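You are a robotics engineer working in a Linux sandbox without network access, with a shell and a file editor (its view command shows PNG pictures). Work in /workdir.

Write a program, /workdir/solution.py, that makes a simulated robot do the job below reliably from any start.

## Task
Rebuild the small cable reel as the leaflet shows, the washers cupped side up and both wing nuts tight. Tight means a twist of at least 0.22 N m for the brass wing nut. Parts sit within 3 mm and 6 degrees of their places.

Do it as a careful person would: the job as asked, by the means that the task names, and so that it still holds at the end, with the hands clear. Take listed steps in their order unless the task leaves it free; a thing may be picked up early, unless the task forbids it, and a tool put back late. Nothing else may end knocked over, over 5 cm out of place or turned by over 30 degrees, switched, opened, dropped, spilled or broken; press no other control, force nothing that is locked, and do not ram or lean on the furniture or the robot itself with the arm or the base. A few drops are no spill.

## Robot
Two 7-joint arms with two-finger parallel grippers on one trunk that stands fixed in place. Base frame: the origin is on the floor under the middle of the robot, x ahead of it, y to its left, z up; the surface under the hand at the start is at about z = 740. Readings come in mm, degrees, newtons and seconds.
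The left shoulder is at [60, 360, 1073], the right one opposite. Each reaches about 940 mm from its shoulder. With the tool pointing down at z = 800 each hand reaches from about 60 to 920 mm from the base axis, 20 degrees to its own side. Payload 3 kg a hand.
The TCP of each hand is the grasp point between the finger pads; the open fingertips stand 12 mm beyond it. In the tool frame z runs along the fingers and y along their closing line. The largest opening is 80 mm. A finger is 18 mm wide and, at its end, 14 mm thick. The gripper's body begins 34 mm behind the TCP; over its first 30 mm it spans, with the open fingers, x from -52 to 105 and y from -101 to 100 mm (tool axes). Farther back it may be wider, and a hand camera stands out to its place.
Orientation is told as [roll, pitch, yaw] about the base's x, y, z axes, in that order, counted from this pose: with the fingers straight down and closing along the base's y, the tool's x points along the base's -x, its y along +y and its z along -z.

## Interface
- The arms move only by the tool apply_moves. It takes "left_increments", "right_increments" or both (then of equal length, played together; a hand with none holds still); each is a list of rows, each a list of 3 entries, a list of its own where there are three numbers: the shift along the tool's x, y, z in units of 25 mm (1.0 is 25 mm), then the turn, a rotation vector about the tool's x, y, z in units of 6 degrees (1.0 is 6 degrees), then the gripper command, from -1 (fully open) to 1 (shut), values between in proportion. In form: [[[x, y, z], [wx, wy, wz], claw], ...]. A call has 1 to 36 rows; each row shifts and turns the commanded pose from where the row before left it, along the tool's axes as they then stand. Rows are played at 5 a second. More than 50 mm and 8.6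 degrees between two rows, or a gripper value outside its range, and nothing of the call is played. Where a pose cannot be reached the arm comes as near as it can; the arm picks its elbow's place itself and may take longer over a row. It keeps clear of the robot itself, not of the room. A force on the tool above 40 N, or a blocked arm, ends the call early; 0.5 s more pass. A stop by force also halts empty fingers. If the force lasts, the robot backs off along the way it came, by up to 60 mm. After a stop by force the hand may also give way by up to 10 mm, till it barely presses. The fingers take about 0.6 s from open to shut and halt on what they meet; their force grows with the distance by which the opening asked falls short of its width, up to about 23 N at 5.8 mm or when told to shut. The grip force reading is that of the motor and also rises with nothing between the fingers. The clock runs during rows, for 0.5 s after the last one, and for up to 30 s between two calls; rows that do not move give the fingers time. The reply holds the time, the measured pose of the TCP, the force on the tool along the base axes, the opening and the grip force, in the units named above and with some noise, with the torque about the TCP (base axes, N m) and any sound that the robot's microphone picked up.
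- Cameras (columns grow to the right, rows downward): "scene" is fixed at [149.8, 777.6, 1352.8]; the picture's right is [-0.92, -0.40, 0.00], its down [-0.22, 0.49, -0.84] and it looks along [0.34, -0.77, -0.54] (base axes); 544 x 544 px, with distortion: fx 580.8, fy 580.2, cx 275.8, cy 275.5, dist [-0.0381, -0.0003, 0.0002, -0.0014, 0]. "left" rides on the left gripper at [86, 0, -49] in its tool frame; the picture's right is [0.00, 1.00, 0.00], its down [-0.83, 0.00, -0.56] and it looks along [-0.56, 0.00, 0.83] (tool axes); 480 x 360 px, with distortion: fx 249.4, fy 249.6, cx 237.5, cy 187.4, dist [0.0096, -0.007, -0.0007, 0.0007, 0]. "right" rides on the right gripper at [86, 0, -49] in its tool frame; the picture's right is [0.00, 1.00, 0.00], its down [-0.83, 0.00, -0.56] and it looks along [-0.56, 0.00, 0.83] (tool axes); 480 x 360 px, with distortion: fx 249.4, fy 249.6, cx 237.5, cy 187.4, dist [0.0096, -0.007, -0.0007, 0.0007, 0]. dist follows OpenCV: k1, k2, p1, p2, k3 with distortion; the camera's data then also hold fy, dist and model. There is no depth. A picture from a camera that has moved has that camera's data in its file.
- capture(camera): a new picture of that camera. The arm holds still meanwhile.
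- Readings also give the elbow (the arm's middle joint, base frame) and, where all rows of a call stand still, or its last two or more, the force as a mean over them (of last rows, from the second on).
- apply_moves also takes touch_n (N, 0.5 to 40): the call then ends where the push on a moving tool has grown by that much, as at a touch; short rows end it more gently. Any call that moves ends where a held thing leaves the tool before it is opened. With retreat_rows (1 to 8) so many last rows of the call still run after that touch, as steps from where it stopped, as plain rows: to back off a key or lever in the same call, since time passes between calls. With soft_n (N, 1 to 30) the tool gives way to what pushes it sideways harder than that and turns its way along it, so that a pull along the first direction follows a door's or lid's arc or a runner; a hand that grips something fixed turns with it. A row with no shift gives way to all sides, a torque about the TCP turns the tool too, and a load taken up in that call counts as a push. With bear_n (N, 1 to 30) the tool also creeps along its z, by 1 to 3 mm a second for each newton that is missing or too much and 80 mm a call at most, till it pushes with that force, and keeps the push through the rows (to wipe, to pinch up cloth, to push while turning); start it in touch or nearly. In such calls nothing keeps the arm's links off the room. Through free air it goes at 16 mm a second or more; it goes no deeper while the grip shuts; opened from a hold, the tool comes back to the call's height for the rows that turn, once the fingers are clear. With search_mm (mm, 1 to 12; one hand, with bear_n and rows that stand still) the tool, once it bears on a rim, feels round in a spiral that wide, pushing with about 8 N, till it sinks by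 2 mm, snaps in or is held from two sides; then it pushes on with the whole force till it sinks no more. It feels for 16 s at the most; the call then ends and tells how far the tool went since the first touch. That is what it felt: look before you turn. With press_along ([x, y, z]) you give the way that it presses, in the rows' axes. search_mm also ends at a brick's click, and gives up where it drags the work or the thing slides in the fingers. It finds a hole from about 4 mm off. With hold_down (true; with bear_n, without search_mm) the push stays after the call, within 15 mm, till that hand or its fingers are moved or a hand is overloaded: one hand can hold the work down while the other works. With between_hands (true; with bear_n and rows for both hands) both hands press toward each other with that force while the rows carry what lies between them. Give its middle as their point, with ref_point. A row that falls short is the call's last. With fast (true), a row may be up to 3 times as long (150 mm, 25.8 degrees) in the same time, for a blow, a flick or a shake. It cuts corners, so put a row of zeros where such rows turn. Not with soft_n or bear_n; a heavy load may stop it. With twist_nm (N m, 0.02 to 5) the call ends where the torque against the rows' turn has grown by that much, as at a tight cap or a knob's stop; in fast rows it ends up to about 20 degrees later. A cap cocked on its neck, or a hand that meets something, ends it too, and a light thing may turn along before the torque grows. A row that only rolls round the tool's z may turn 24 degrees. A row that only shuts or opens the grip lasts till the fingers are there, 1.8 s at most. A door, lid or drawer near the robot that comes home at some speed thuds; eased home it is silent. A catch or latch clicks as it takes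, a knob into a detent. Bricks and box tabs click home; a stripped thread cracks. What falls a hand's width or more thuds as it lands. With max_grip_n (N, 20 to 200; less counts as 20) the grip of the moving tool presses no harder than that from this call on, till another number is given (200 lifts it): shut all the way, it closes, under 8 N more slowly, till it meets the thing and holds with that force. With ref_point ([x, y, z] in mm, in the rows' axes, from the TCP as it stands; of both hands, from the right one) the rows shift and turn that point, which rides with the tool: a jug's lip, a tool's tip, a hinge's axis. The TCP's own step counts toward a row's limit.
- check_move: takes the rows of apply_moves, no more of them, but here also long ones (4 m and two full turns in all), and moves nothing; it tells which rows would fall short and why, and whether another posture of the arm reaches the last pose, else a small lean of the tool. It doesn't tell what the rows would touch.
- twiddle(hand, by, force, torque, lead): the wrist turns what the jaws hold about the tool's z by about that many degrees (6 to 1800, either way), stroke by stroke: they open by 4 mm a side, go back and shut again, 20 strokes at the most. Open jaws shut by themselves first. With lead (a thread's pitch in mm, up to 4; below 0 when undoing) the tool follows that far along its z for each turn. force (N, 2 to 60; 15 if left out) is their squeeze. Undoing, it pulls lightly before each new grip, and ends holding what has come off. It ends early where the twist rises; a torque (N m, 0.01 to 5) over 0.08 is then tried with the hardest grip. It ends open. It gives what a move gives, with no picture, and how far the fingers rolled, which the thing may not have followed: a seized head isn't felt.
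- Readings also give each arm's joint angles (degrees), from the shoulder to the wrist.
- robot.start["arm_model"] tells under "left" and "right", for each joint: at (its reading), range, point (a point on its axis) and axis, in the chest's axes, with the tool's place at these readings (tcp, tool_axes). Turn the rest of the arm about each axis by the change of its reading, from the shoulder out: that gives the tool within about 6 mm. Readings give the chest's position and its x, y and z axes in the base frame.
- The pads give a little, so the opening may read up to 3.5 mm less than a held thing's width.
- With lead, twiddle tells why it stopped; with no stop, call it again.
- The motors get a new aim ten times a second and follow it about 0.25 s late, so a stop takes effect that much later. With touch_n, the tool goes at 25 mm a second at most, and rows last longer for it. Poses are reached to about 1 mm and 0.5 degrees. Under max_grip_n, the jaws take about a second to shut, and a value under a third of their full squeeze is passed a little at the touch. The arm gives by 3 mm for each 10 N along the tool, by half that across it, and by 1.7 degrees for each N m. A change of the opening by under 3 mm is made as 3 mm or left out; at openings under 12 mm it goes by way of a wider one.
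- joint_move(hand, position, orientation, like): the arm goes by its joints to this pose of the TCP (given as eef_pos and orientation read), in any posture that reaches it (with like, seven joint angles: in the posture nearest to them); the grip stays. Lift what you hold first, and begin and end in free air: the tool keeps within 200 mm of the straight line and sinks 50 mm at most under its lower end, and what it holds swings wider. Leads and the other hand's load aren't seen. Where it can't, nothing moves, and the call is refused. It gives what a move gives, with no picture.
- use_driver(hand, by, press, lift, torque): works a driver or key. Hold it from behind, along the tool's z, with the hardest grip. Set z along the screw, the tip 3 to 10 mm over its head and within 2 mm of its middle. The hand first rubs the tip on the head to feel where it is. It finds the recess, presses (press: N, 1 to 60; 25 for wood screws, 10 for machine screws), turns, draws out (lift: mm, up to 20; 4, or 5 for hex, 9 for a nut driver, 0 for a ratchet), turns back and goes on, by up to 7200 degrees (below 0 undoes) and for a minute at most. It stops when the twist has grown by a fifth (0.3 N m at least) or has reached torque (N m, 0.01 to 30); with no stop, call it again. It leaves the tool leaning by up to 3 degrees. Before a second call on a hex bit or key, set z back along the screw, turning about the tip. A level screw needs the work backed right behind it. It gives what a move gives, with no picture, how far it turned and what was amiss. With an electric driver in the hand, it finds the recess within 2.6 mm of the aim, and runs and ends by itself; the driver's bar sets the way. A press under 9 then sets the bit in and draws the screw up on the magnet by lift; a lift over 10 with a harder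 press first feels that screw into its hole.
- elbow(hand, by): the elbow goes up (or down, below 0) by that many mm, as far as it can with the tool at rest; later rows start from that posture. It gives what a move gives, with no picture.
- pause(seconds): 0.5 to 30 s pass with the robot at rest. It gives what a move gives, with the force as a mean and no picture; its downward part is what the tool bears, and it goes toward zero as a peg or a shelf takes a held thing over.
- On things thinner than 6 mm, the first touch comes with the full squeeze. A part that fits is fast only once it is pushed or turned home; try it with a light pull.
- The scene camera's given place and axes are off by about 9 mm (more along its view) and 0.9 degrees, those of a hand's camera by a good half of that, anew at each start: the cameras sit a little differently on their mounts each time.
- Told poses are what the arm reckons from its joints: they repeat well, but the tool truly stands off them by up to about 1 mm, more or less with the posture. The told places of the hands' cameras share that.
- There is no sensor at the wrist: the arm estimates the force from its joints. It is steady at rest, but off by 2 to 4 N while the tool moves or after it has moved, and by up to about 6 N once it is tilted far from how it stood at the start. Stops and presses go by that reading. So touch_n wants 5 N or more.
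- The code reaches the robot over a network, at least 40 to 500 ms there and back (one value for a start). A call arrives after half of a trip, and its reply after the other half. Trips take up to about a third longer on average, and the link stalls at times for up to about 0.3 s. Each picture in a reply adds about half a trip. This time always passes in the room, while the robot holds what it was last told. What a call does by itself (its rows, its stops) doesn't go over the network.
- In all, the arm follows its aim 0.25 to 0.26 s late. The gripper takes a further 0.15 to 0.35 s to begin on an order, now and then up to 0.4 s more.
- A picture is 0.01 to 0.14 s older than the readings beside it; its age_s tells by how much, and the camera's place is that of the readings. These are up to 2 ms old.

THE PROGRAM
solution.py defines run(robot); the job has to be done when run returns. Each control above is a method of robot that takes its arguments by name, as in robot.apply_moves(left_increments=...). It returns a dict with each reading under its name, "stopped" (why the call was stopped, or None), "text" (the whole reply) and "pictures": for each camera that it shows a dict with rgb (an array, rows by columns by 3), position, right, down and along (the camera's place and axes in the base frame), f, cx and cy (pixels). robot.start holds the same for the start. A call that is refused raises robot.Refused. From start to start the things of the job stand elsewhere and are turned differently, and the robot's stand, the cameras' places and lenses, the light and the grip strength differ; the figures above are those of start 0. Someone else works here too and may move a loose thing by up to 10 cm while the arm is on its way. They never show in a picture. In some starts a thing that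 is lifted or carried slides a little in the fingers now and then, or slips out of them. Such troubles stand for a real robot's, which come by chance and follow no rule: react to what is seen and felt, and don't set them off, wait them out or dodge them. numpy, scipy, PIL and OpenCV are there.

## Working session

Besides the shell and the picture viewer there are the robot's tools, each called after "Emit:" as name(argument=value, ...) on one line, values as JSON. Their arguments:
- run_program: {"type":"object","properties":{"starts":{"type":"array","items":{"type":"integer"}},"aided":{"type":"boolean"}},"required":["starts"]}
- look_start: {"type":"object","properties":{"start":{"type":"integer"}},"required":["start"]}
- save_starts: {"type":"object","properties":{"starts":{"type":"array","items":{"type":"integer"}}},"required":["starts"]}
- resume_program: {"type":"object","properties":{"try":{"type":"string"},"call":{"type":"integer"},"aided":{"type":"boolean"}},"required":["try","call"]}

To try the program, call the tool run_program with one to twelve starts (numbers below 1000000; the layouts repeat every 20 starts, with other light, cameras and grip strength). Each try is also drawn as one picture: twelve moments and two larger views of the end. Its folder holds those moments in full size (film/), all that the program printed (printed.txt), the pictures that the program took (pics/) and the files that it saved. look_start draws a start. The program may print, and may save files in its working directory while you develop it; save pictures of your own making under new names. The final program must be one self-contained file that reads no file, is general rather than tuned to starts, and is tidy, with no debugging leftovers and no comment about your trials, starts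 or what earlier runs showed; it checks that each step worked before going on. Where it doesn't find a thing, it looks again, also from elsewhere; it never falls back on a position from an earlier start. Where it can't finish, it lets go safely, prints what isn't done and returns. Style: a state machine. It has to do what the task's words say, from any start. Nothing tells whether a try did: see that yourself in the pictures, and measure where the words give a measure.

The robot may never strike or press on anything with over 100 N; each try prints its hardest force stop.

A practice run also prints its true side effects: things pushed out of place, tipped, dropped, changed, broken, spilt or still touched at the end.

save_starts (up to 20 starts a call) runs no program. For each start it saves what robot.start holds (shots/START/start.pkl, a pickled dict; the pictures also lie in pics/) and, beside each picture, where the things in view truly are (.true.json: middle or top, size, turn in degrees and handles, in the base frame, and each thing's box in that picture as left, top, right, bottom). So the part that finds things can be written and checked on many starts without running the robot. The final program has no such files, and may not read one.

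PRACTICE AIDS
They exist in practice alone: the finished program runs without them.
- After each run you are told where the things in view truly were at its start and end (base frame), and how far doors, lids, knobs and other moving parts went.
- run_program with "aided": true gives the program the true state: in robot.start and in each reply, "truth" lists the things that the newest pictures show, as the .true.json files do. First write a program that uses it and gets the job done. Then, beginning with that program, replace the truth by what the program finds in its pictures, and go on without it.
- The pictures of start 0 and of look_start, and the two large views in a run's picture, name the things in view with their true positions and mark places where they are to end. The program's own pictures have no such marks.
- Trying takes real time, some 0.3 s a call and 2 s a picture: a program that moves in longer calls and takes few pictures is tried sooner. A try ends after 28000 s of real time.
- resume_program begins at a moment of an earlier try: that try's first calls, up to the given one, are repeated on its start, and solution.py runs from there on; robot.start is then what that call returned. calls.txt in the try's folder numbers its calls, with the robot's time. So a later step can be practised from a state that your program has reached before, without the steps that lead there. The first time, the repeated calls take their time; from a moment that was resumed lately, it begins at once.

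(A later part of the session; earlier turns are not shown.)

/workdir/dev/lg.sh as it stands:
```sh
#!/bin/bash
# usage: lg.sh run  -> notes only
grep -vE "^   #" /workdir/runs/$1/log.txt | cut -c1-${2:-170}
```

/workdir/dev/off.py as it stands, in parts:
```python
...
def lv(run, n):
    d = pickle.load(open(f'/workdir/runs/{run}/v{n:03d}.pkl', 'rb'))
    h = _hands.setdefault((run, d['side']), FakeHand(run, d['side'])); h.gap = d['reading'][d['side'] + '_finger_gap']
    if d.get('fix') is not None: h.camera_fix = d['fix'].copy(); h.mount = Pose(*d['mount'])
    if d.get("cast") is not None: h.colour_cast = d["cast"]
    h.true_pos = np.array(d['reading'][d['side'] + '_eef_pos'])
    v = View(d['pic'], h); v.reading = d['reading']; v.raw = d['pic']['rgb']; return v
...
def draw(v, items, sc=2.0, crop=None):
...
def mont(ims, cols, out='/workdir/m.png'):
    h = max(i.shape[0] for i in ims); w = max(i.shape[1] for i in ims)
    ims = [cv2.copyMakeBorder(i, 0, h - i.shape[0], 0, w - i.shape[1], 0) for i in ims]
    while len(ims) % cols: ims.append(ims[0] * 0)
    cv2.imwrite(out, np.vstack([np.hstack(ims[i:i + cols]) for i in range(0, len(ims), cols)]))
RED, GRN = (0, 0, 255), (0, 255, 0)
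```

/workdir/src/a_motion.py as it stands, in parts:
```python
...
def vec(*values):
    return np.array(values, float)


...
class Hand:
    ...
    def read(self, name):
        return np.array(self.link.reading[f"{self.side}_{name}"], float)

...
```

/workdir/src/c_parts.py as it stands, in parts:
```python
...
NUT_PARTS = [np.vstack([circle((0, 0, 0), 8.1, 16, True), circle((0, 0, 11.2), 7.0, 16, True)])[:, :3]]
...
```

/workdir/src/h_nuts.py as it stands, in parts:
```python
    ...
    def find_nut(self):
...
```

```bash
cd /workdir && cat src/b_vision.py src/c_parts2.py; cat dev/hooks.py
```

```text
# ---------------------------------------------------------------- seeing

class Pose:
    """Place and axes of a thing."""

    def __init__(self, pos, axes=None, yaw=0.0):
        self.pos = np.array(pos, float)
        self.axes = turn(yaw=yaw) if axes is None else np.array(axes, float)

    @property
    def yaw(self):
        return heading(self.axes[:, 0])

    @property
    def tilt(self):
        return math.degrees(math.acos(min(1.0, max(-1.0, self.axes[2, 2]))))

    def out(self, points):
        return np.asarray(points, float) @ self.axes.T + self.pos

    def into(self, points):
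        return (np.asarray(points, float) - self.pos) @ self.axes

    def __matmul__(self, other):
        return Pose(self.out(other.pos), self.axes @ other.axes)

    def inverse(self):
        return Pose(-self.pos @ self.axes, self.axes.T)

    def shifted(self, shift):
        return Pose(self.pos + shift, self.axes)

    def raised(self, rise):
        return self.shifted(rise * UP)

    def at(self, height):
        return Pose(at_height(self.pos, height), self.axes)

    def backed(self, distance):
        """Drawn back along its own z."""
        return self.shifted(-distance * self.axes[:, 2])

    def turned(self, yaw):
        """Turned about its own z."""
        return Pose(self.pos, self.axes @ turn(yaw=yaw))

    def nudged(self, step):
        """Shifted and turned along its own axes."""
        return Pose(self.out(step[:3]), self.axes @ spin(step[3:6]))


def camera_pose(picture):
    u, _, vt = np.linalg.svd(np.array([picture["right"], picture["down"], picture["along"]], float).T)
    return Pose(picture["position"], u @ vt)


def block(pose, low, high):
    """A box that hides what is behind it."""
    return pose, np.array(low, float), np.array(high, float)


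class View:
    """A picture of a hand's camera, and how the room maps into it."""

    def __init__(self, picture, hand):
        self.hand = hand
        self.rgb = cv2.GaussianBlur(np.asarray(picture["rgb"], np.float32), (0, 0), 0.6)
        self.log = np.log(self.rgb + 6.0) - hand.colour_cast
        self.tool = Pose(hand.true_pos, camera_pose(picture).axes @ hand.mount.axes.T)
        self.told = self.tool @ hand.mount
        self.focal = vec(picture["f"], picture.get("fy", picture["f"]))
        self.centre = vec(picture["cx"], picture["cy"])
        self.dist = np.array(picture.get("dist", np.zeros(5)), float)
        self.fingers = []
        for sign in (1, -1):
            for x, near, far, z0, z1 in ((10.5, -1.5, 15.5, -13.5, 13.5), (12.5, 0.0, 29.0, -60.0, -9.0)):
                y0, y1 = sorted((sign * (hand.gap / 2 + near), sign * (hand.gap / 2 + far)))
                self.fingers.append(block(self.tool, (-x, y0, z0), (x, y1, z1)))

    @property
    def camera(self):
        return self.told.nudged(self.hand.camera_fix)

    def project(self, points, camera=None):
        q = (camera or self.camera).into(points)
        depth = np.maximum(q[..., 2], 1e-3)
        x, y = np.clip(q[..., 0] / depth, -2, 2), np.clip(q[..., 1] / depth, -2, 2)
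        k1, k2, p1, p2, k3 = self.dist
        r = np.minimum(x * x + y * y, 2.0)
        radial = 1 + r * (k1 + r * (k2 + r * k3))
        return np.stack([x * radial + 2 * p1 * x * y + p2 * (r + 2 * x * x),
                         y * radial + p1 * (r + 2 * y * y) + 2 * p2 * x * y], -1) * self.focal + self.centre

    def ray(self, pixel):
        lens = np.array([[self.focal[0], 0, self.centre[0]], [0, self.focal[1], self.centre[1]], [0, 0, 1]])
        flat = cv2.undistortPoints(np.asarray(pixel, float).reshape(1, 1, 2), lens, self.dist).ravel()
        return self.camera.axes @ np.r_[flat, 1.0] / math.hypot(norm(flat), 1.0)

    def on_level(self, pixel, z):
        eye, ray = self.camera.pos, self.ray(pixel)
        return eye + ray * (z - eye[2]) / min(ray[2], -1e-3)

    def sees(self, points, blocks=()):
        """Which of the points are in the picture and behind neither a finger nor one of the blocks."""
        camera = self.camera
        pixels = self.project(points, camera)
        rows, columns = self.rgb.shape[:2]
        seen = np.all((pixels > 4) & (pixels < (columns - 5, rows - 5)), -1) & (camera.into(points)[..., 2] > 10)
        for pose, low, high in (*self.fingers, *blocks):
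            eye = pose.into(camera.pos)
            ray = pose.into(points) - eye
            ray = np.where(np.abs(ray) < 1e-6, 1e-6, ray)
            a, b = (low - eye) / ray, (high - eye) / ray
            enter, leave = np.minimum(a, b).max(-1), np.maximum(a, b).min(-1)
            seen &= ~((enter < leave) & (enter < 1.0) & (leave > 0.0))
        return seen

    def sample(self, image, points):
        return pick_pixels(image, self.project(points))

    def plan(self, image, middle, half, cell):
        """The image as seen from straight above at the height of middle: values, where they hold, and their places."""
        ticks = np.arange(-half, half + cell / 2, cell)
        x, y = np.meshgrid(middle[0] + ticks, middle[1] + ticks, indexing="ij")
        points = np.stack([x, y, np.full_like(x, middle[2])], -1)
        return self.sample(image, points), self.sees(points), points

    @property
    def blue(self):
        return self.log[..., 2]

    @property
    def brassiness(self):
        return self.log[..., 1] - self.log[..., 2]

    @property
    def greyness(self):
        return self.log[..., 2] - self.log[..., 0]

    @property
    def yellowness(self):
        return self.log[..., 1] - 0.55 * self.log[..., 0] - 0.45 * self.log[..., 2]

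    @property
    def brown(self):
        """1 where the picture shows dark wood, as of the staves and the table."""
        smooth = cv2.GaussianBlur(np.dstack([self.greyness, self.yellowness]), (0, 0), 1.5)
        return ((smooth[..., 0] < -0.16) & (smooth[..., 1] < 0.006)).astype(np.float32)


def crossing(sightings):
    """The point nearest to the rays of these (view, pixel) pairs."""
    across = [np.eye(3) - np.outer(view.ray(pixel), view.ray(pixel)) for view, pixel in sightings]
    return np.linalg.solve(sum(across), sum(a @ view.camera.pos for a, (view, _) in zip(across, sightings)))


def pick_pixels(image, pixels):
    return map_coordinates(image, [pixels[..., 1], pixels[..., 0]], order=1, mode="nearest")


def segment(a, b, bright, spacing=3.0, margin=1.5):
    """Rows of an outline: point, direction of the edge, direction of its brighter side."""
    a, b = np.array(a, float), np.array(b, float)
    length = norm(b - a)
    along = (b - a) / length
    steps = np.linspace(margin, length - margin, max(2, round(length / spacing)))
    return np.c_[a + steps[:, None] * along, np.tile(np.r_[along, bright], (len(steps), 1))]


def circle(middle, radius, count, bright_outside):
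    angles = np.arange(count) * 2 * np.pi / count
    out = np.stack([np.cos(angles), np.sin(angles), 0 * angles], 1)
    return np.c_[np.asarray(middle, float) + radius * out, np.cross(UP, out), out if bright_outside else -out]


def rectangle(pose, half_x, half_y, bright_outside, spacing=3.0):
    sign = 1 if bright_outside else -1
    sides = [segment((k * half_x, -half_y, 0), (k * half_x, half_y, 0), (k * sign, 0, 0), spacing, 2.5) for k in (-1, 1)]
    sides += [segment((-half_x, k * half_y, 0), (half_x, k * half_y, 0), (0, k * sign, 0), spacing, 2.5) for k in (-1, 1)]
    return placed(np.vstack(sides), pose)


def placed(outline, pose):
    return np.c_[pose.out(outline[:, :3]), outline[:, 3:6] @ pose.axes.T, outline[:, 6:] @ pose.axes.T]


def find_edges(view, image, outline, reach, either_way=False):
    """Looks across each piece of the outline for its edge; gives pixels, normals and which were found."""
    points = outline[:, :3]
    pixels = view.project(points)
    along = view.project(points + outline[:, 3:6]) - pixels
    along /= np.maximum(np.linalg.norm(along, axis=1, keepdims=True), 1e-9)
    normal = np.stack([-along[:, 1], along[:, 0]], 1)
    normal *= np.sign((normal * (view.project(points + outline[:, 6:]) - pixels)).sum(1))[:, None]
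    offsets = np.arange(-reach - 1.25, reach + 1.26, 0.25)
    line = pixels[:, None] + offsets[None, :, None] * normal[:, None]
    profile = sum(pick_pixels(image, line + k * along[:, None]) for k in (-1, 0, 1)) / 3
    slope, offsets = (profile[:, 8:] - profile[:, :-8]) / 2.0, offsets[4:-4]
    if either_way:
        slope = np.abs(slope)
    peak = (slope[:, 1:-1] >= slope[:, :-2]) & (slope[:, 1:-1] >= slope[:, 2:])
    best = 1 + (peak * slope[:, 1:-1] * np.exp(-0.5 * (offsets[1:-1] / reach) ** 2)).argmax(1)
    index = np.arange(len(points))
    before, top, after = slope[index, best - 1], slope[index, best], slope[index, best + 1]
    fine = np.clip(0.5 * (before - after) / np.minimum(before - 2 * top + after, -1e-9), -1, 1)
    found = peak[index, best - 1] & (top > 0.025 * np.median(profile, 1).clip(20.0))
    return pixels + (offsets[best] + 0.25 * fine)[:, None] * normal, normal, found


class Model:
    """The edges of a thing that a camera at a given place can see, and the colour plane that shows them."""
    either_way = False

    def plane(self, view):
        return view.rgb[..., 1]

    def outline(self, eye):
        raise NotImplementedError


def fit(model, views, pose, freedom, reaches=(6, 3, 2, 1.5), blocks=(), camera_freedom=None):
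    """Moves the pose till the model's edges lie on those in the views; gives it with the share of edges that match.

    freedom tells how far the pose may be off along and about its own axes (0: not at all).
    With camera_freedom the place of the camera on its hand is corrected too.
    """
    hand = views[0].hand
    spread = np.r_[freedom, np.zeros(6) if camera_freedom is None else camera_freedom].astype(float)
    free = spread > 0
    state = np.r_[np.zeros(6), hand.camera_fix]
    share = 0.0
    for reach in reaches:
        now, sightings, expected = pose.nudged(state), [], 0
        for view in views:
            outline = model.outline(now.into(view.camera.pos))
            outline = outline[view.sees(now.out(outline[:, :3]), blocks)]
            pixels, normals, found = find_edges(view, model.plane(view), placed(outline, now), reach, model.either_way)
            sightings.append((view, outline[found, :3], pixels[found], normals[found]))
            expected += len(outline)
        if sum(len(s[1]) for s in sightings) < 12:
            return pose, 0.0

        def misses(values):
            trial = state.copy()
            trial[free] = values
            there = pose.nudged(trial)
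            return np.concatenate([((view.project(there.out(points), view.told.nudged(trial[6:])) - pixels) * normals).sum(1)
                                   for view, points, pixels, normals in sightings])

        soft = max(0.3, reach / 4)
        for _ in range(4):
            values = state[free]
            miss = misses(values)
            slopes = np.stack([(misses(values + 0.01 * unit) - miss) / 0.01 for unit in np.eye(len(values))], 1)
            weight = 1 / (1 + (miss / soft) ** 2) / (2.5 * soft) ** 2
            state[free] -= np.linalg.solve(slopes.T @ (slopes * weight[:, None]) + np.diag(spread[free] ** -2.0),
                                           slopes.T @ (weight * miss) + values / spread[free] ** 2)
        hand.camera_fix = state[6:].copy()
        share = float((np.abs(misses(state[free])) < 0.8).sum() / expected)
    return pose.nudged(state), share


def match(values, valid, inner, outer):
    """For each cell of a plan, the mean under the inner mask less the mean under the outer one."""
    weight = valid.astype(np.float32)
    means = []
    for mask in (inner, outer):
        kernel = mask.astype(np.float32) / mask.sum()
        cover = cv2.filter2D(weight, -1, kernel, borderType=cv2.BORDER_CONSTANT)
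        total = cv2.filter2D(values.astype(np.float32) * weight, -1, kernel, borderType=cv2.BORDER_CONSTANT)
        means.append(np.where(cover > 0.5, total / np.maximum(cover, 1e-3), np.nan))
    return np.nan_to_num(means[0] - means[1], nan=-1.0)


def peaks(score, count, radius):
    score, found = score.copy(), []
    for _ in range(count):
        i, j = np.unravel_index(score.argmax(), score.shape)
        if score[i, j] <= 0:
            break
        found.append((i, j))
        score[max(0, i - radius):i + radius + 1, max(0, j - radius):j + radius + 1] = -1
    return found


def cell_grid(half, cell):
    ticks = np.arange(-round(half / cell), round(half / cell) + 1) * cell
    return np.meshgrid(ticks, ticks, indexing="ij")


# ---------------------------------------------------------------- a stave that has fallen

STAVE_HALVES = vec(STAVE_THICKNESS, STAVE_WIDTH, STAVE_BODY) / 2
STAVE_MIDDLE = Pose((0, 0, STAVE_BODY / 2))
STAVE_POINTS = np.vstack([lattice((-6, 6), (-23, 0, 23), np.linspace(-40, 40, 9)), lattice((-6, 6), (-14, 14), (-50, 50))])
RESTING = [turn(), turn(pitch=90), turn(roll=90)]
LEANING = [turn(pitch=pitch) for pitch in (-68, -45, -22, 22, 45, 68)]


class LooseStave(Model):
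    """Origin in the middle. Each piece of an edge comes with the normals of the two faces that meet there."""
    either_way = True

    def __init__(self, spacing):
        x, y, z = np.eye(3)
        half, wide, narrow, end = STAVE_THICKNESS / 2, STAVE_WIDTH / 2, TENON_WIDTH / 2, STAVE_BODY / 2 + TENON_LENGTH - 1.0
        pieces = []
        for i, j, k in itertools.product((-1, 1), repeat=3):
            shoulder = vec(i * half, j * wide, k * STAVE_BODY / 2)
            neck, tip = vec(i * half, j * narrow, shoulder[2]), vec(i * half, j * narrow, k * end)
            for a, b, one, other in ((shoulder, shoulder * (1, 1, 0), i * x, j * y), (shoulder, neck, i * x, k * z), (neck, tip, i * x, j * y),
                                     (tip, tip * (1, 0, 1), i * x, k * z), (shoulder, shoulder * (0, 1, 1), j * y, k * z)):
                count = max(1, round(norm(b - a) / spacing))
                pieces += [np.r_[a + (n + 0.5) / count * (b - a), np.abs(b - a) / norm(b - a), one, other] for n in range(count)]
        self.pieces = np.array(pieces)

    def facing(self, eyes):
        """For each eye and piece, how many of its two faces show."""
        points = self.pieces[:, :3]
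        return sum((eyes @ normals.T > (points * normals).sum(1)).astype(np.int8) for normals in (self.pieces[:, 6:9], self.pieces[:, 9:]))

    def outline(self, eye):
        pieces = self.pieces[self.facing(eye) > 0]
        return np.c_[pieces[:, :6], pieces[:, 6:9] + pieces[:, 9:]]


class EdgeMap:
    """How much more of an edge a view shows at each pixel, and in each direction, than round about."""
    DIRECTIONS = 12

    def __init__(self, view):
        self.view, self.brown = view, view.brown
        down, right = np.gradient(view.log.mean(2))
        layers = []
        for angle in np.arange(self.DIRECTIONS) * 180.0 / self.DIRECTIONS:
            c, s, _ = toward(angle)
            edge = np.clip((np.abs(c * down - s * right) - np.abs(c * right + s * down)) / 0.05, 0, 1).astype(np.float32)
            edge = cv2.GaussianBlur(cv2.dilate(edge, np.ones((3, 3))), (0, 0), 1.0)
            layers.append(edge - cv2.blur(edge, (31, 31)))
        self.layers = np.array(layers)

    def likeness(self, model, middles, axes):
        """How well a stave with these axes, at each of these places, explains the view."""
        view = self.view
        centres = view.project(middles)
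        steps = np.stack([view.project(middles + axis) - centres for axis in axes.T], 1)
        pixels = np.round(view.project(middles[:, None] + model.pieces[:, :3] @ axes.T)).astype(int).clip(0, np.subtract(self.brown.shape[::-1], 1))
        layers = np.round(np.arctan2(steps[..., 1], steps[..., 0]) / np.pi * self.DIRECTIONS).astype(int) % self.DIRECTIONS
        which = model.pieces[:, 3:6].argmax(1)
        weights = (model.facing((view.camera.pos - middles) @ axes) > 0) * np.linalg.norm(steps, axis=2)[:, which]
        edges = (self.layers[layers[:, which], pixels[..., 1], pixels[..., 0]] * weights).sum(1) / weights.sum(1)
        inside = view.sample(self.brown, middles[:, None] + lattice((0,), (-14, 14), (-30, 0, 30)) @ axes.T).mean(1)
        return edges - 0.3 * (1.0 - inside)


def stave_guesses(views, relief, middle, half, postures, blocks):
    """Likely poses of a stave that rests on the relief in one of these postures, the best first."""
    model, maps, cell = LooseStave(13.0), [EdgeMap(view) for view in views], 6.0
    x, y = cell_grid(half, cell)
    places = np.stack([middle[0] + x, middle[1] + y, 0 * x], -1).reshape(-1, 3)
    best, poses = np.zeros(len(places)), np.zeros((len(places), 4, 3))
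    for posture in postures:
        for yaw in range(0, 180, 9):
            axes = turn(yaw=yaw) @ posture
            middles = places - relief.above(places[:, None] + STAVE_POINTS @ axes.T)[:, None] * UP
            if yaw == 0:
                shown = np.array([view.sees(middles, blocks) for view in views])
                browns = np.array([view.sample(edges.brown, middles) for view, edges in zip(views, maps)])
                tried = np.flatnonzero((shown * browns).sum(0) > 1.2)
            scores = np.array([edges.likeness(model, middles[tried], axes) for edges in maps])
            scores = (scores * shown[:, tried]).sum(0) / np.sqrt(len(views) * shown[:, tried].sum(0))
            better = tried[scores > best[tried]]
            best[better] = scores[scores > best[tried]]
            poses[better, 0], poses[better, 1:] = middles[better], axes
    poses = poses.reshape(*x.shape, 4, 3)
    return [(Pose(poses[i, j, 0], poses[i, j, 1:]), best.reshape(x.shape)[i, j]) for i, j in peaks(best.reshape(x.shape), 8, 3)]


def fit_loose_stave(views, guess, blocks):
    return fit(LooseStave(3.0), views, guess, (8, 8, 8, 12, 12, 12), (6, 4, 3, 2, 1.5), blocks)

import pickle as _pk
_log = open('log.txt', 'w')
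def dbg(*a):
    print(*[round(float(x), 2) if isinstance(x, float) else x for x in a], file=_log, flush=True)
np.set_printoptions(precision=2, suppress=True, linewidth=200)
_call = Link.call
_n = [0]
def _logged(self, name, **a):
    r = _call(self, name, **a)
    _n[0] += 1
    if name == 'capture':
        pic = dict(r['pictures'][a['camera']])
        rd = {k: v for k, v in self.reading.items() if k not in ('pictures', 'arm_model', 'text')}
        h = getattr(_job[0], a['camera'], None) if _job else None
        _pk.dump({'pic': pic, 'reading': rd, 'side': a['camera'], 'fix': h and h.camera_fix, 'cast': h and h.colour_cast, 'mount': h and (h.mount.pos, h.mount.axes)}, open(f'v{_n[0]:03d}.pkl', 'wb'))
        dbg(f'   #{_n[0]} capture {a["camera"]}')
        _watch(r)
    elif name != 'check_move':
        for s in ('left', 'right'):
            if f'{s}_increments' in a or a.get('hand') == s or name == 'pause':
                g = lambda k: self.reading[f'{s}_{k}']
                opt = {k: (np.round(v, 1).tolist() if isinstance(v, list) else v) for k, v in a.items() if 'increments' not in k}
                dbg(f'   #{_n[0]} t{self.reading["clock"]} {name[:5]} {s[0]} n{len(a.get(s + "_increments", []))} p{g("eef_pos")} o{g("orientation")} F{g("ft_force")} T{g("torque")} g{g("finger_gap")}/{g("grasp_force")} j{[round(x) for x in g("joint angles")]} e{[round(x) for x in g("elbow")]}'.replace(', ', ','), opt or '')
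        for l in r['text'].split('\n'):
            if not l.startswith(('left_', 'right_', 'clock', 'chest', 'left joints allow', 'right joints allow', 'truth')): dbg('      >>', l[:400])
    return r
Link.call = _logged
_job = []
_known = []
def _watch(r):
    for t in r.get('truth') or []:
        c = np.array(t['centre']); same = [k for k in _known if k[0] == t['name'] and norm(k[1] - c) < 6]
        if same: same[0][1] = c
        else:
            _known.append([t['name'], c])
            if _n[0] > 0 and (c[2] < 815 or 'leaf' in t['name']): dbg('   NEW', _n[0], t['name'], c, t['yaw'], t['tilt'])
def truth(link, name):
    return [t for t in link.reading['truth'] if name in t['name']]
def _flat(x):
    if isinstance(x, Pose): return ('POSE', x.pos.tolist(), x.axes.tolist())
    if isinstance(x, np.ndarray): return ('ARR', x.tolist())
    if isinstance(x, (list, tuple)): return [_flat(y) for y in x]
    if isinstance(x, dict): return {k: _flat(y) for k, y in x.items()}
    if isinstance(x, (np.floating, np.integer, np.bool_)): return x.item()
    return x
def _unflat(x):
    if isinstance(x, tuple) and x[0] == 'POSE': return Pose(x[1], x[2])
    if isinstance(x, tuple) and x[0] == 'ARR': return np.array(x[1])
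    if isinstance(x, list): return [_unflat(y) for y in x]
    if isinstance(x, dict): return {k: _unflat(y) for k, y in x.items()}
    return x
def _note(job, state):
    dbg('STATE', state, 'after call', _n[0])
    d = {k: v for k, v in job.__dict__.items() if k not in ('link', 'left', 'right', 'pair')}
    hs = {s: {k: v for k, v in getattr(job, s).__dict__.items() if k != 'link'} for s in ('left', 'right')}
    open(f'state{_n[0]:03d}.txt', 'w').write(repr(_flat({'state': state, 'job': d, 'hands': hs, 'n': _n[0]})))
def _make(robot, saved):
    if not saved:
        _watch(robot.start); job = Job(robot); _job.append(job); return job, None
    saved = _unflat(saved)
    robot.start['pictures'] = {s: dict(position=[0, 0, 0], right=[1, 0, 0], down=[0, 1, 0], along=[0, 0, 1]) for s in ('left', 'right')}
    job = Job(robot); job.__dict__.update(saved['job'])
    for s in ('left', 'right'): getattr(job, s).__dict__.update(saved['hands'][s])
    _n[0] = saved['n']; _job.append(job)
    return job, saved['state']
```

```bash
cd /workdir && grep -n -B12 -A3 "TROUBLE" runs/041_start9/log.txt | head -60 | cut -c1-200; ls runs/041_start9 | head -8; ls runs/041_start9/v*.pkl | sed 's/.*\///' | tr '\n' ' '
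```

```text
368-   #214 t388.2 apply r n6 p[480.5,-236.2,856.7] o[-0.1,-0.1,80.1] F[-0.7,0.4,0.4] T[-0.19,-0.2,-0.1] g31.5/0.1 j[25,6,-8,149,2,24,-65] e[169,-322,1379] 
369-STATE take_nut after call 214
370-   #215 t391.1 apply r n11 p[486.5,-233.1,865.4] o[0.3,4.2,16.7] F[0.5,0.5,-0.7] T[-0.17,-0.03,-0.1] g31.5/0.1 j[29,7,-12,145,3,32,-2] e[171,-319,1378] 
371-   #216 capture right
372-   NEW 216 brass wing nut [ 479. -234.  791.] -105.0 90
373-   #217 t394.6 apply r n13 p[477.6,-227.5,865.7] o[-0.1,3.9,106.7] F[-3.0,0.2,0.6] T[0.08,-0.44,-0.14] g31.5/0.0 j[23,5,-5,149,-8,26,-82] e[162,-325,1381] 
374-   #218 capture right
375-  nut found [ 479.55 -234.64  791.68] 88.83 -105.77 0.42 0.024246493
376-  nut grip -29.47 [ 472.51 -231.04  795.07] 35.18 38.6 8.0 stand_nut
377-   #219 t400.5 apply r n22 p[462.9,-216.4,821.0] o[-26.7,-23.3,-4.3] F[-2.1,-0.3,-0.6] T[0.12,-0.55,0.08] g47.5/0.0 j[52,14,-25,147,-63,32,96] e[180,-262,1360] 
378-   #220 capture right
379-  nut seen [ 1.52 -1.04 -2.42] 0.3426548
380:TROUBLE take_nut the wing nut is not where it was
381-STATE check_small_parts after call 220
382-   #221 t402.0 apply r n3 p[462.9,-216.3,821.1] o[-26.7,-23.3,-4.3] F[-2.1,-0.3,-0.7] T[0.13,-0.54,0.07] g47.5/0.0 j[52,14,-25,147,-63,32,96] e[180,-262,1360] 
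383-   #222 t403.3 apply r n1 p[462.9,-216.3,821.1] o[-26.7,-23.3,-4.3] F[-2.1,-0.3,-0.7] T[0.11,-0.54,0.09] g61.5/0.2 j[52,14,-25,147,-63,32,96] e[180,-262,1360] 
--
398-  board [ 425.3  -271.96  749.  ] 11.04 1.0
399-  nuts [array([ 331.02, -353.29,  756.69]), array([ 479.58, -234.52,  791.43])]
400-STATE take_nut after call 229
401-   #230 t425.8 apply r n10 p[486.9,-233.0,865.8] o[0.2,4.3,16.7] F[0.0,-0.4,-0.7] T[0.15,-0.23,-0.3] g61.5/0.1 j[44,7,-27,145,7,33,-5] e[168,-308,1377] 
402-   #231 capture right
403-   #232 t429.4 apply r n13 p[477.9,-227.6,866.2] o[0.0,4.1,106.8] F[0.5,0.1,-0.5] T[-0.12,-0.12,-0.18] g61.5/0.1 j[37,5,-19,149,-6,27,-83] e[159,-318,1381] 
404-   #233 capture right
405-  nut found [ 479.5  -234.67  791.23] 88.86 -105.82 0.41 0.021924047
406-  nut grip -29.46 [ 472.3  -230.84  795.03] 35.02 38.6 7.5 stand_nut
407-   #234 t435.2 apply r n22 p[462.2,-215.6,821.3] o[-26.6,-23.3,-4.4] F[-0.5,0.0,1.1] T[0.04,-0.22,-0.04] g47.5/0.1 j[72,18,-45,148,-55,27,91] e[162,-231,1355] 
408-   #235 capture right
409-  nut seen [ 1.31 -0.91 -2.04] 0.34447914
410:TROUBLE take_nut the wing nut is not where it was
411-STATE check_small_parts after call 235
412-   #236 t436.8 apply r n3 p[462.1,-215.7,821.4] o[-26.6,-23.3,-4.4] F[-0.4,0.0,1.0] T[0.04,-0.22,-0.03] g47.5/0.1 j[72,18,-45,148,-55,27,91] e[162,-231,1355] 
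413-   #237 t438.0 apply r n1 p[462.1,-215.7,821.4] o[-26.6,-23.3,-4.4] F[-0.4,0.0,1.1] T[0.05,-0.22,-0.02] g61.5/0.1 j[72,18,-45,148,-55,27,91] e[162,-231,1355] 
--
426-  board [ 425.29 -272.54  749.  ] 11.02 1.0
427-  nuts [array([ 331.03, -354.11,  756.17]), array([ 479.35, -235.28,  791.74])]
428-STATE take_nut after call 243
429-   #244 t460.6 apply r n10 p[486.2,-233.8,866.6] o[0.5,4.4,16.4] F[-1.7,0.9,0.1] T[-0.04,-0.47,-0.19] g61.5/0.1 j[21,6,-4,145,2,33,-1] e[171,-324,1378] 
430-   #245 capture right
431-   #246 t464.2 apply r n13 p[477.8,-228.0,866.8] o[0.0,3.9,106.7] F[-0.5,-1.4,1.1] T[0.16,-0.42,-0.09] g61.5/0.2 j[16,4,2,149,-9,27,-81] e[162,-328,1382] 
432-   #247 capture right
433-  nut found [ 479.56 -234.58  791.19] 88.93 -105.71 0.41 0.021385627
434-  nut grip -29.47 [ 472.67 -231.25  794.17] 34.92 38.6 8.5 stand_nut
435-   #248 t469.8 apply r n21 p[463.0,-215.6,821.1] o[-26.3,-23.4,-4.5] F[-1.5,2.3,0.3] T[-0.11,-0.47,0.03] g47.5/0.0 j[41,14,-14,146,-66,34,97] e[188,-276,1361] 
436-   #249 capture right
437-  nut seen [ 1.62 -1.01 -1.86] 0.35708725
438:TROUBLE take_nut the wing nut is not where it was
439-STATE check_small_parts after call 249
440-   #250 t471.3 apply r n3 p[462.9,-215.6,821.2] o[-26.3,-23.4,-4.5] F[-1.5,2.4,0.3] T[-0.11,-0.47,0.03] g47.5/0.0 j[41,14,-14,146,-66,34,97] e[188,-276,1361] 
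441-   #251 t472.6 apply r n1 p[462.9,-215.6,821.2] o[-26.3,-23.4,-4.5] F[-1.6,2.4,0.3] T[-0.13,-0.47,0.02] g61.5/0.1 j[41,14,-14,146,-66,34,97] e[188,-276,1361] 
--
454-  board [ 425.34 -272.41  749.  ] 11.01 1.0
455-  nuts [array([ 331.11, -353.89,  756.87]), array([ 479.8 , -235.09,  791.5 ])]
456-STATE take_nut after call 257
457-   #258 t494.1 apply r n10 p[486.6,-233.3,867.1] o[0.3,4.3,16.5] F[-1.9,0.4,0.3] T[0.04,-0.21,-0.29] g61.5/0.1 j[35,7,-18,145,4,33,-3] e[169,-315,1378] 
458-   #259 capture right
459-   #260 t497.7 apply r n13 p[478.0,-228.4,867.4] o[0.2,4.0,106.6] F[0.4,-1.6,-1.9] T[0.25,-0.41,-0.08] g61.5/0.0 j[29,4,-11,149,-7,27,-82] e[160,-322,1382] 
460-   #261 capture right
461-  nut found [ 479.45 -234.93  791.86] 88.6 -105.7 0.42 0.025253262
462-  nut grip -29.47 [ 472.1  -230.84  796.09] 35.32 38.6 7.0 stand_nut
calls.txt
film
film.png
log.txt
pics
printed.txt
solution.py
state000.txt
v002.pkl v004.pkl v006.pkl v008.pkl v011.pkl v013.pkl v015.pkl v017.pkl v019.pkl v021.pkl v023.pkl v029.pkl v031.pkl v037.pkl v039.pkl v045.pkl v047.pkl v053.pkl v055.pkl v061.pkl v063.pkl v069.pkl v071.pkl v077.pkl v079.pkl v085.pkl v087.pkl v093.pkl v095.pkl v101.pkl v103.pkl v109.pkl v111.pkl v117.pkl v122.pkl v126.pkl v127.pkl v134.pkl v135.pkl v143.pkl v144.pkl v147.pkl v149.pkl v155.pkl v159.pkl v174.pkl v176.pkl v178.pkl v184.pkl v188.pkl v194.pkl v196.pkl v198.pkl v200.pkl v202.pkl v207.pkl v216.pkl v218.pkl v220.pkl v226.pkl v229.pkl v231.pkl v233.pkl v235.pkl v241.pkl v243.pkl v245.pkl v247.pkl v249.pkl v255.pkl v257.pkl v259.pkl v261.pkl v263.pkl v269.pkl v271.pkl v273.pkl v275.pkl v277.pkl v283.pkl v286.pkl v288.pkl v290.pkl v292.pkl v298.pkl v300.pkl v302.pkl v304.pkl v306.pkl v307.pkl v308.pkl 
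```

```bash
cd /workdir && cat > /tmp/t1.py <<'E'
exec(open('dev/off.py').read())
run='041_start9'
vs=[lv(run,n) for n in (216,218,220)]
nut=find_nut(vs[:2], vec(479,-234,791))
pts=np.vstack(NUT_PARTS)
mont([draw(v,[(pts,nut,RED)],3.0,170) for v in vs],3)
E
python3 /tmp/t1.py
```

```text
(no output)
```

View /workdir/m.png

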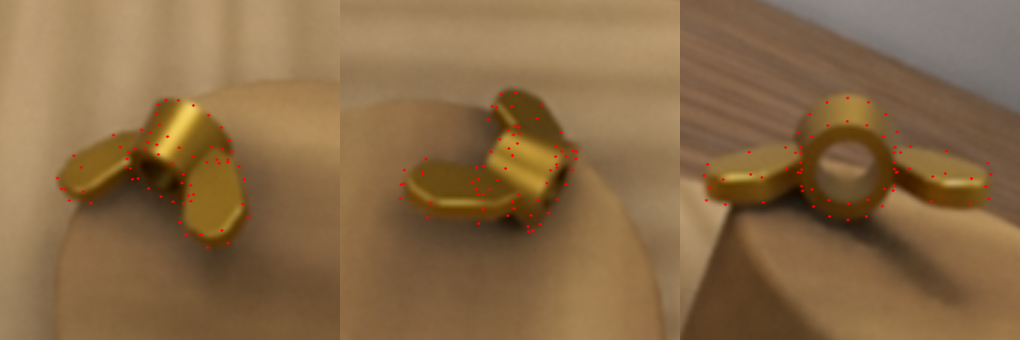

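```bash
cd /workdir && grep -B2 -A1 "out of reach" runs/041_start9/log.txt | head -8 | cut -c1-260; echo; bash dev/lg.sh 041_start13 150 | grep -v "stave seen\|held seen\|base seen\|  off\|short\|placed seen" | sed -n '30,140p'
```

```text
   #124 t233.4 apply r n11 p[413.1,-363.5,912.1] o[-0.1,-7.9,61.0] F[-0.5,-1.1,0.4] T[0.06,-0.09,-0.06] g80.0/0.1 j[26,-20,-33,166,-8,28,-60] e[40,-419,1394] 
   #125 t234.8 elbow r n0 p[412.9,-363.5,912.1] o[0.0,-7.9,61.0] F[-0.5,-0.9,-0.9] T[0.07,-0.03,-0.08] g80.0/0.0 j[11,-18,-15,166,6,28,-69] e[43,-385,1398] {'hand': 'right', 'by': 200}
      >> right hand out of reach, approached as far as the arm can: row 1
   #126 capture left
--
   #224 t413.6 apply r n32 p[402.7,2.3,1047.7] o[-0.5,30.2,-154.7] F[-0.5,0.0,-1.0] T[-0.16,-0.29,-0.42] g61.5/0.1 j[96,-23,-49,146,-58,32,-115] e[130,-427,1385] 
   #225 t414.8 elbow r n0 p[402.9,2.1,1047.2] o[-0.5,30.1,-154.8] F[-1.4,0.1,-1.7] T[-0.13,-0.33,-0.34] g61.5/0.0 j[87,-20,-41,147,-52,28,-119] e[111,-411,1391] {'hand': 'right', 'by': 200}
      >> right hand out of reach, approached as far as the arm can: row 1

      >> stopped in row 15 (left hand): the force on the tool changed by as much as was asked; the commanded pose now lies on the row's line, as far a
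      >> head pan, tilt: [1.9, 58.7]
      >> head pan, tilt: [1.9, 58.7]
   NEW 35 reel stave [600.  17. 797.] -174.0 0
STATE take_stave after call 35
      >> head pan, tilt: [1.9, 58.7]
      >> head pan, tilt: [1.9, 58.7]
      >> head pan, tilt: [1.9, 58.7]
      >> head pan, tilt: [1.9, 58.7]
      >> head pan, tilt: [1.9, 58.7]
STATE set_stave after call 41
      >> head pan, tilt: [1.9, 58.7]
      >> head pan, tilt: [1.9, 58.7]
      >> head pan, tilt: [1.9, 58.7]
      >> head pan, tilt: [1.9, 58.7]
      >> head pan, tilt: [1.9, 58.7]
      >> stopped in row 15 (left hand): the force on the tool changed by as much as was asked; the commanded pose now lies on the row's line, as far a
      >> head pan, tilt: [1.9, 58.7]
      >> head pan, tilt: [1.9, 58.7]
   NEW 51 reel stave [566.  64. 797.] -114.0 0
STATE take_stave after call 51
      >> head pan, tilt: [1.9, 58.7]
      >> head pan, tilt: [1.9, 58.7]
      >> head pan, tilt: [1.9, 58.7]
      >> head pan, tilt: [1.9, 58.7]
      >> head pan, tilt: [1.9, 58.7]
STATE set_stave after call 57
      >> head pan, tilt: [1.9, 58.7]
      >> head pan, tilt: [1.9, 58.7]
      >> head pan, tilt: [1.9, 58.7]
      >> head pan, tilt: [1.9, 58.7]
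      >> head pan, tilt: [1.9, 58.7]
      >> head pan, tilt: [1.9, 58.7]
      >> head pan, tilt: [1.9, 58.7]
   NEW 67 reel stave [507.  58. 797.] -54.0 0
STATE take_stave after call 67
      >> head pan, tilt: [1.9, 58.7]
      >> head pan, tilt: [1.9, 58.7]
      >> head pan, tilt: [1.9, 58.7]
      >> head pan, tilt: [1.9, 58.7]
      >> head pan, tilt: [1.9, 58.7]
STATE set_stave after call 73
      >> head pan, tilt: [1.9, 58.7]
      >> head pan, tilt: [1.9, 58.7]
      >> head pan, tilt: [1.9, 58.7]
      >> head pan, tilt: [1.9, 58.7]
      >> head pan, tilt: [1.9, 58.7]
      >> stopped in row 15 (left hand): the force on the tool changed by as much as was asked; the commanded pose now lies on the row's line, as far a
      >> head pan, tilt: [1.9, 58.7]
      >> head pan, tilt: [1.9, 58.7]
   NEW 83 reel stave [483.   5. 797.] 5.0 0
STATE take_stave after call 83
      >> head pan, tilt: [1.9, 58.7]
      >> head pan, tilt: [1.9, 58.7]
      >> head pan, tilt: [1.9, 58.7]
      >> head pan, tilt: [1.9, 58.7]
      >> head pan, tilt: [1.9, 58.7]
STATE set_stave after call 89
      >> head pan, tilt: [1.9, 58.7]
      >> head pan, tilt: [1.9, 58.7]
      >> head pan, tilt: [1.9, 58.7]
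      >> head pan, tilt: [1.9, 58.7]
      >> head pan, tilt: [1.9, 58.7]
      >> head pan, tilt: [1.9, 58.7]
      >> head pan, tilt: [1.9, 58.7]
   NEW 99 reel stave [518. -42. 797.] -114.0 0
STATE take_stave after call 99
      >> head pan, tilt: [1.9, 58.7]
      >> head pan, tilt: [1.9, 58.7]
      >> head pan, tilt: [1.9, 58.7]
      >> head pan, tilt: [1.9, 58.7]
      >> head pan, tilt: [1.9, 58.7]
STATE set_stave after call 105
      >> head pan, tilt: [1.9, 58.7]
      >> head pan, tilt: [1.9, 58.7]
      >> head pan, tilt: [1.9, 58.7]
      >> head pan, tilt: [1.9, 58.7]
      >> head pan, tilt: [1.9, 58.7]
      >> head pan, tilt: [1.9, 58.7]
      >> head pan, tilt: [1.9, 58.7]
   NEW 115 reel stave [575. -36. 797.] -54.0 0
STATE check_staves after call 115
      >> head pan, tilt: [1.9, 58.7]
      >> head pan, tilt: [1.9, 58.7]
      >> head pan, tilt: [1.9, 58.7]
      >> head pan, tilt: [1.9, 58.7]
  reel located (array([-0.9 ,  0.57,  0.6 ]), 0.36749830405045714)
  filled [0, 1, 2, 3, 4, 5]
STATE take_top after call 120
  top plan 59.05 180 [125.74842380504622, -54.25157619495381] [0.0, 23.99999999999997]
      >> head pan, tilt: [1.9, 58.7]
      >> head pan, tilt: [1.9, 58.7]
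  top seen [-1.08 -0.19  1.14] [ 0.    0.   -1.25] 0.97
  top seen [-1.74  0.06 -0.6 ] [0.   0.   0.04] 0.96
      >> head pan, tilt: [1.9, 58.7]
      >> head pan, tilt: [1.9, 58.7]
      >> head pan, tilt: [1.9, 58.7]
      >> head pan, tilt: [1.9, 58.7]
      >> head pan, tilt: [1.9, 58.7]
  squeeze 4.02
STATE set_top after call 129
      >> head pan, tilt: [1.9, 58.7]
  squeeze 3.0
      >> head pan, tilt: [1.9, 58.7]
      >> head pan, tilt: [1.9, 58.7]
      >> head pan, tilt: [1.9, 58.7]
  lag [0.41 0.16 0.55] [array([ 9.2,  1.3, -0.4]), array([-9.6, -4.5, -0.9])]
      >> head pan, tilt: [1.9, 58.7]
      >> head pan, tilt: [1.9, 58.7]
  lag [ 0.56  0.01 -1.25] [array([5.8, 0.2, 1.7]), array([-6.7, -2.7, -1.2])]
      >> head pan, tilt: [1.9, 58.7]
```

```bash
cd /workdir && cat > dev/lg.sh <<'E'
#!/bin/bash
# usage: lg.sh run [width] -> notes only
grep -vE "^   #|head pan|changed by as much|approached as far as the arm can: row 1$" /workdir/runs/$1/log.txt | cut -c1-${2:-170}
E
sed -i "s/'right joints allow', 'truth'))/'right joints allow', 'truth', 'head pan'))/" dev/hooks.py; grep -c "head pan" runs/041*/log.txt; bash dev/lg.sh 041_start13 130 | sed -n '/STATE set_nut/,$p' | head -150
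```

```text
runs/041_start0/log.txt:0
runs/041_start10/log.txt:0
runs/041_start13/log.txt:534
runs/041_start14/log.txt:0
runs/041_start16/log.txt:0
runs/041_start3/log.txt:0
runs/041_start8/log.txt:0
runs/041_start9/log.txt:0
STATE set_nut after call 208
   NEW 209 brass wing nut [ 423. -275.  787.] 5.0 0
  held nut [-0.28  0.21 19.74] [ 0.02  0.01 -1.  ] [0.   1.   0.01] 0.056422338
  held nut [-1.22  0.26 20.47] [ 0.02  0.01 -1.  ] [0.   1.   0.01] 0.06358672
  reel seen [ 0.62 -1.26 -0.31] 0.04 0.94
  off [-0.07 -0.28  2.79]
  off [0.73 0.02 2.79]
  off [-0.47  1.22  0.09]
  nut off [-0.03  0.44 -8.61]
STATE run_down after call 222
  reel seen [ 1.44 -0.57  0.21] -0.56 1.0
  nut on bolt [-0.69  0.46 -9.06] 2.46 7.97 0.27216783
  stroke 0 [577.8  14.4 873.1] [-2.9 -3.1 11.1] 0.14 14.8
  stroke 1 [578.1  14.6 871.4] [-2.2 -3.  11.3] 0.2 14.7
  stroke 2 [578.2  14.7 870.4] [-3.7 -0.2 10.5] 0.05 14.1
  stroke 3 [577.6  14.3 870.5] [-2.1 -2.  11.5] 0.08 14.1
  stroke 4 [577.4  14.6 869.8] [-3.9 -2.  13. ] 0.13 14.1
  stroke 5 [577.2  14.3 869.5] [-3.6 -2.1 10.1] 0.17 14.1
  stroke 6 [578.5  14.5 868.7] [-1.7 -2.8 12.7] 0.0 14.1
  stroke 7 [577.7  14.8 867.1] [-1.3 -2.2 12.3] 0.05 14.1
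  stroke 8 [577.7  14.5 866.7] [-2.9 -4.5 11.6] 0.18 14.1
  stroke 9 [578.   14.6 866.6] [-0.9  0.7 10.3] 0.14 14.1
  stroke 10 [577.9  14.2 866.7] [-0.6 -2.2  9.4] 0.15 14.1
  stroke 11 [578.1  14.4 866.3] [-3.5 -2.7  8.8] 0.13 14.1
      >> stopped in row 18 (right hand): the torque grew by the amount asked; the commanded pose is now the measured one
  swing -0.84 0.93
  twist 0.17 [-4.3 -4.2 14. ]
  swing -0.85 0.91
  twist 0.38 [-3.3 -2.5 13.5]
  swing -1.48 0.88
  twist 0.23 [ 0.2 -0.4 13.2]
  swing -1.99 0.9
  twist 0.24 [ 0.  -1.5 13.2]
  swing -2.21 0.91
  twist 0.34 [-1.4 -1.6 12.5]
  swing -2.52 0.87
  twist 0.4 [-1.1 -1.6 12.5]
  swing -2.57 0.85
  twist 0.27 [-0.7 -1.1 12.2]
  swing -2.54 0.8
  twist 0.28 [-0.6 -1.5 13.6]
  swing -2.55 0.85
  twist 0.35 [-0.3 -1.6 13.6]
  swing -2.36 0.64
  twist 0.28 [ 0. -1. 13.]
  swing -2.85 0.71
      >> stopped in row 7 (right hand): the torque grew by the amount asked; the commanded pose is now the measured one
  swing -4.21 0.67
  twist 0.35 [-1.9  0.2 13.5]
   NEW 358 reel stave [490.  20. 797.] -2.0 0
  swing 0.26 0.07
  twist 0.35 [-3.2  0.1 14.2]
  swing -0.35 0.07
  stroke 12 [580.8  16.2 866. ] [-3.2  0.1 14.2] 0.44 14.7
      >> stopped in row 3 (right hand): the torque grew by the amount asked; the commanded pose is now the measured one
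   NEW 371 reel stave [507. -21. 797.] -133.0 0
   NEW 371 reel stave [528.  77. 797.] -72.0 0
   NEW 371 reel stave [602.   9. 797.] 168.0 0
   NEW 371 reel stave [563. -34. 797.] -72.0 0
   NEW 371 reel stave [489.  34. 797.] -12.0 0
   NEW 371 reel stave [585.  64. 797.] -132.0 0
  swing -0.86 0.06
  twist 0.42 [-3.7 -3.7 12.9]
  swing 0.25 0.06
  twist 0.4 [ 2.   0.  10.5]
   NEW 375 reel stave [505. -14. 797.] -137.0 0
   NEW 375 reel stave [534.  82. 797.] -77.0 0
   NEW 375 reel stave [492.  42. 797.] -17.0 0
  swing 0.0 0.0
  stroke 13 [579.   15.6 866.6] [ 2.   0.  10.5] 0.48 14.8
  reel located (array([ 4.57, 15.17,  0.83]), -24.079501316190687)
  reel seen [-1.59 -0.06 -0.13] 0.03 0.96
  nut on bolt [ -1.05  -0.02 -16.49] 2.43 29.24 0.6845831
STATE find_nut after call 384
  board [ 533.76 -239.84  749.  ] 5.73 0.94
  nuts [array([ 430.06, -327.61,  771.83]), array([564.83,   1.58, 864.02]), array([571.64,  -4.43, 880.95])]
STATE take_nut after call 386
  nut found [ 428.52 -328.34  761.16] 0.98 5.78 -0.01 0.089731745
  nut grip -35.08 [ 428.62 -328.41  769.16] 0.63 38.6 10.0 set_nut
  nut seen [-0.15  1.36 -1.05] 0.05320973
  down [0.09 0.16 0.74]
  gap 37.7
STATE set_nut after call 396
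   NEW 397 brass wing nut [ 428. -328.  787.] 5.0 0
  held nut [-0.87  0.24 20.19] [ 0.01  0.01 -1.  ] [0.01 1.   0.01] 0.05508854
  held nut [-1.59  0.29 20.52] [ 0.02  0.02 -1.  ] [0.01 1.   0.02] 0.06151411
  reel seen [-0.1   1.29  0.4 ] -0.0 0.93
  off [0.94 0.49 2.26]
  off [ 1.24 -0.41  2.36]
  off [-0.76  1.09 -0.64]
  nut off [-0.68  0.63 -8.85]
STATE run_down after call 410
  reel seen [ 0.17 -0.34 -0.25] 0.1 0.99
  nut on bolt [-0.35  0.42 -9.09] 2.74 8.54 0.29059756
  stroke 0 [513.6  37.4 873.1] [-4.  -2.  13.3] 0.23 14.8
  stroke 1 [514.7  36.9 870.3] [-3.3 -0.9 13.1] 0.15 14.7
  stroke 2 [513.9  37.3 869.4] [-2.1 -4.3 13.3] 0.09 14.1
  stroke 3 [514.6  36.3 870.2] [-2.4 -4.9 12. ] 0.08 14.1
  stroke 4 [515.1  36.4 870.6] [-1.  -3.4 13. ] 0.13 14.1
  stroke 5 [514.8  36.4 868.1] [ 0.4 -3.3 11.4] 0.08 14.1
  stroke 6 [515.2  36.8 867.8] [-0.4 -4.2 12.5] 0.06 14.1
  stroke 7 [514.8  37.1 867.6] [ 1.  -0.3 10.3] 0.11 14.1
  stroke 8 [513.4  36.7 868.2] [-1.9 -3.2 10.7] 0.13 14.1
  stroke 9 [513.5  36.8 866.8] [-2.6 -4.  11.5] 0.16 14.1
  stroke 10 [513.3  36.4 866.9] [-4.4 -3.3  9.2] 0.12 14.1
  stroke 11 [514.7  37.  867.2] [ 1.4 -0.1  5.2] 0.16 14.1
      >> stopped in row 3 (right hand): the torque grew by the amount asked; the commanded pose is now the measured one
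  swing -0.61 0.79
  twist 0.26 [-4.6 -3.7 14.4]
  swing -0.62 0.8
  twist 0.32 [-0.9 -4.2 13.1]
  swing -0.6 0.81
  twist 0.24 [-2.9 -8.2 14.3]
  swing -0.61 0.8
  twist 0.29 [ 1.3 -5.9 15.2]
  swing -0.65 0.85
  twist 0.13 [-0.5 -6.1 14.4]
  swing -0.68 0.9
  twist 0.08 [ 2.1 -5.9 13.2]
  swing -0.71 0.91
  twist 0.01 [ 1.7 -4.6 11.4]
  swing -0.73 0.91
  twist 0.06 [-0.9 -7.5 13.4]
  swing -1.01 0.9
  twist 0.36 [-1.4 -5.4 15. ]
  swing -2.12 0.9
  twist 0.45 [ 0.9 -2.7 13.4]
  swing -4.88 0.88
      >> stopped in row 13 (right hand): the torque grew by the amount asked; the commanded pose is now the measured one
   NEW 544 bolted reel flange [520.   6. 803.] 93.0 0
   NEW 544 reel stave [469.  33. 797.] 153.0 0
   NEW 544 reel stave [569.  38. 797.] -147.0 0
   NEW 544 reel stave [523. -51. 797.] 93.0 0
   NEW 544 reel stave [471. -25. 797.] -147.0 0
   NEW 544 reel stave [517.  64. 797.] -87.0 0
   NEW 544 reel stave [572. -20. 797.] 153.0 0
  swing 0.75 0.11
  twist 0.36 [-0.7 -2.5 13.9]
  swing 0.83 0.08
  twist 0.38 [ 0.4 -0.6 12.8]
  swing -1.18 0.1
  twist 0.37 [ 0.  -0.9 14.2]
  swing 0.0 0.0
  twist 0.35 [-0.6 -0.4 14.6]
   NEW 552 reel stave [504. -49. 797.] 80.0 0
  swing 1.12 0.1
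  twist 0.57 [ 1.5  1.5 12.3]
  swing 0.0 0.0
  twist 0.51 [ 0.2 -1.6 13.5]
   NEW 556 reel stave [493. -47. 797.] 72.0 0
```

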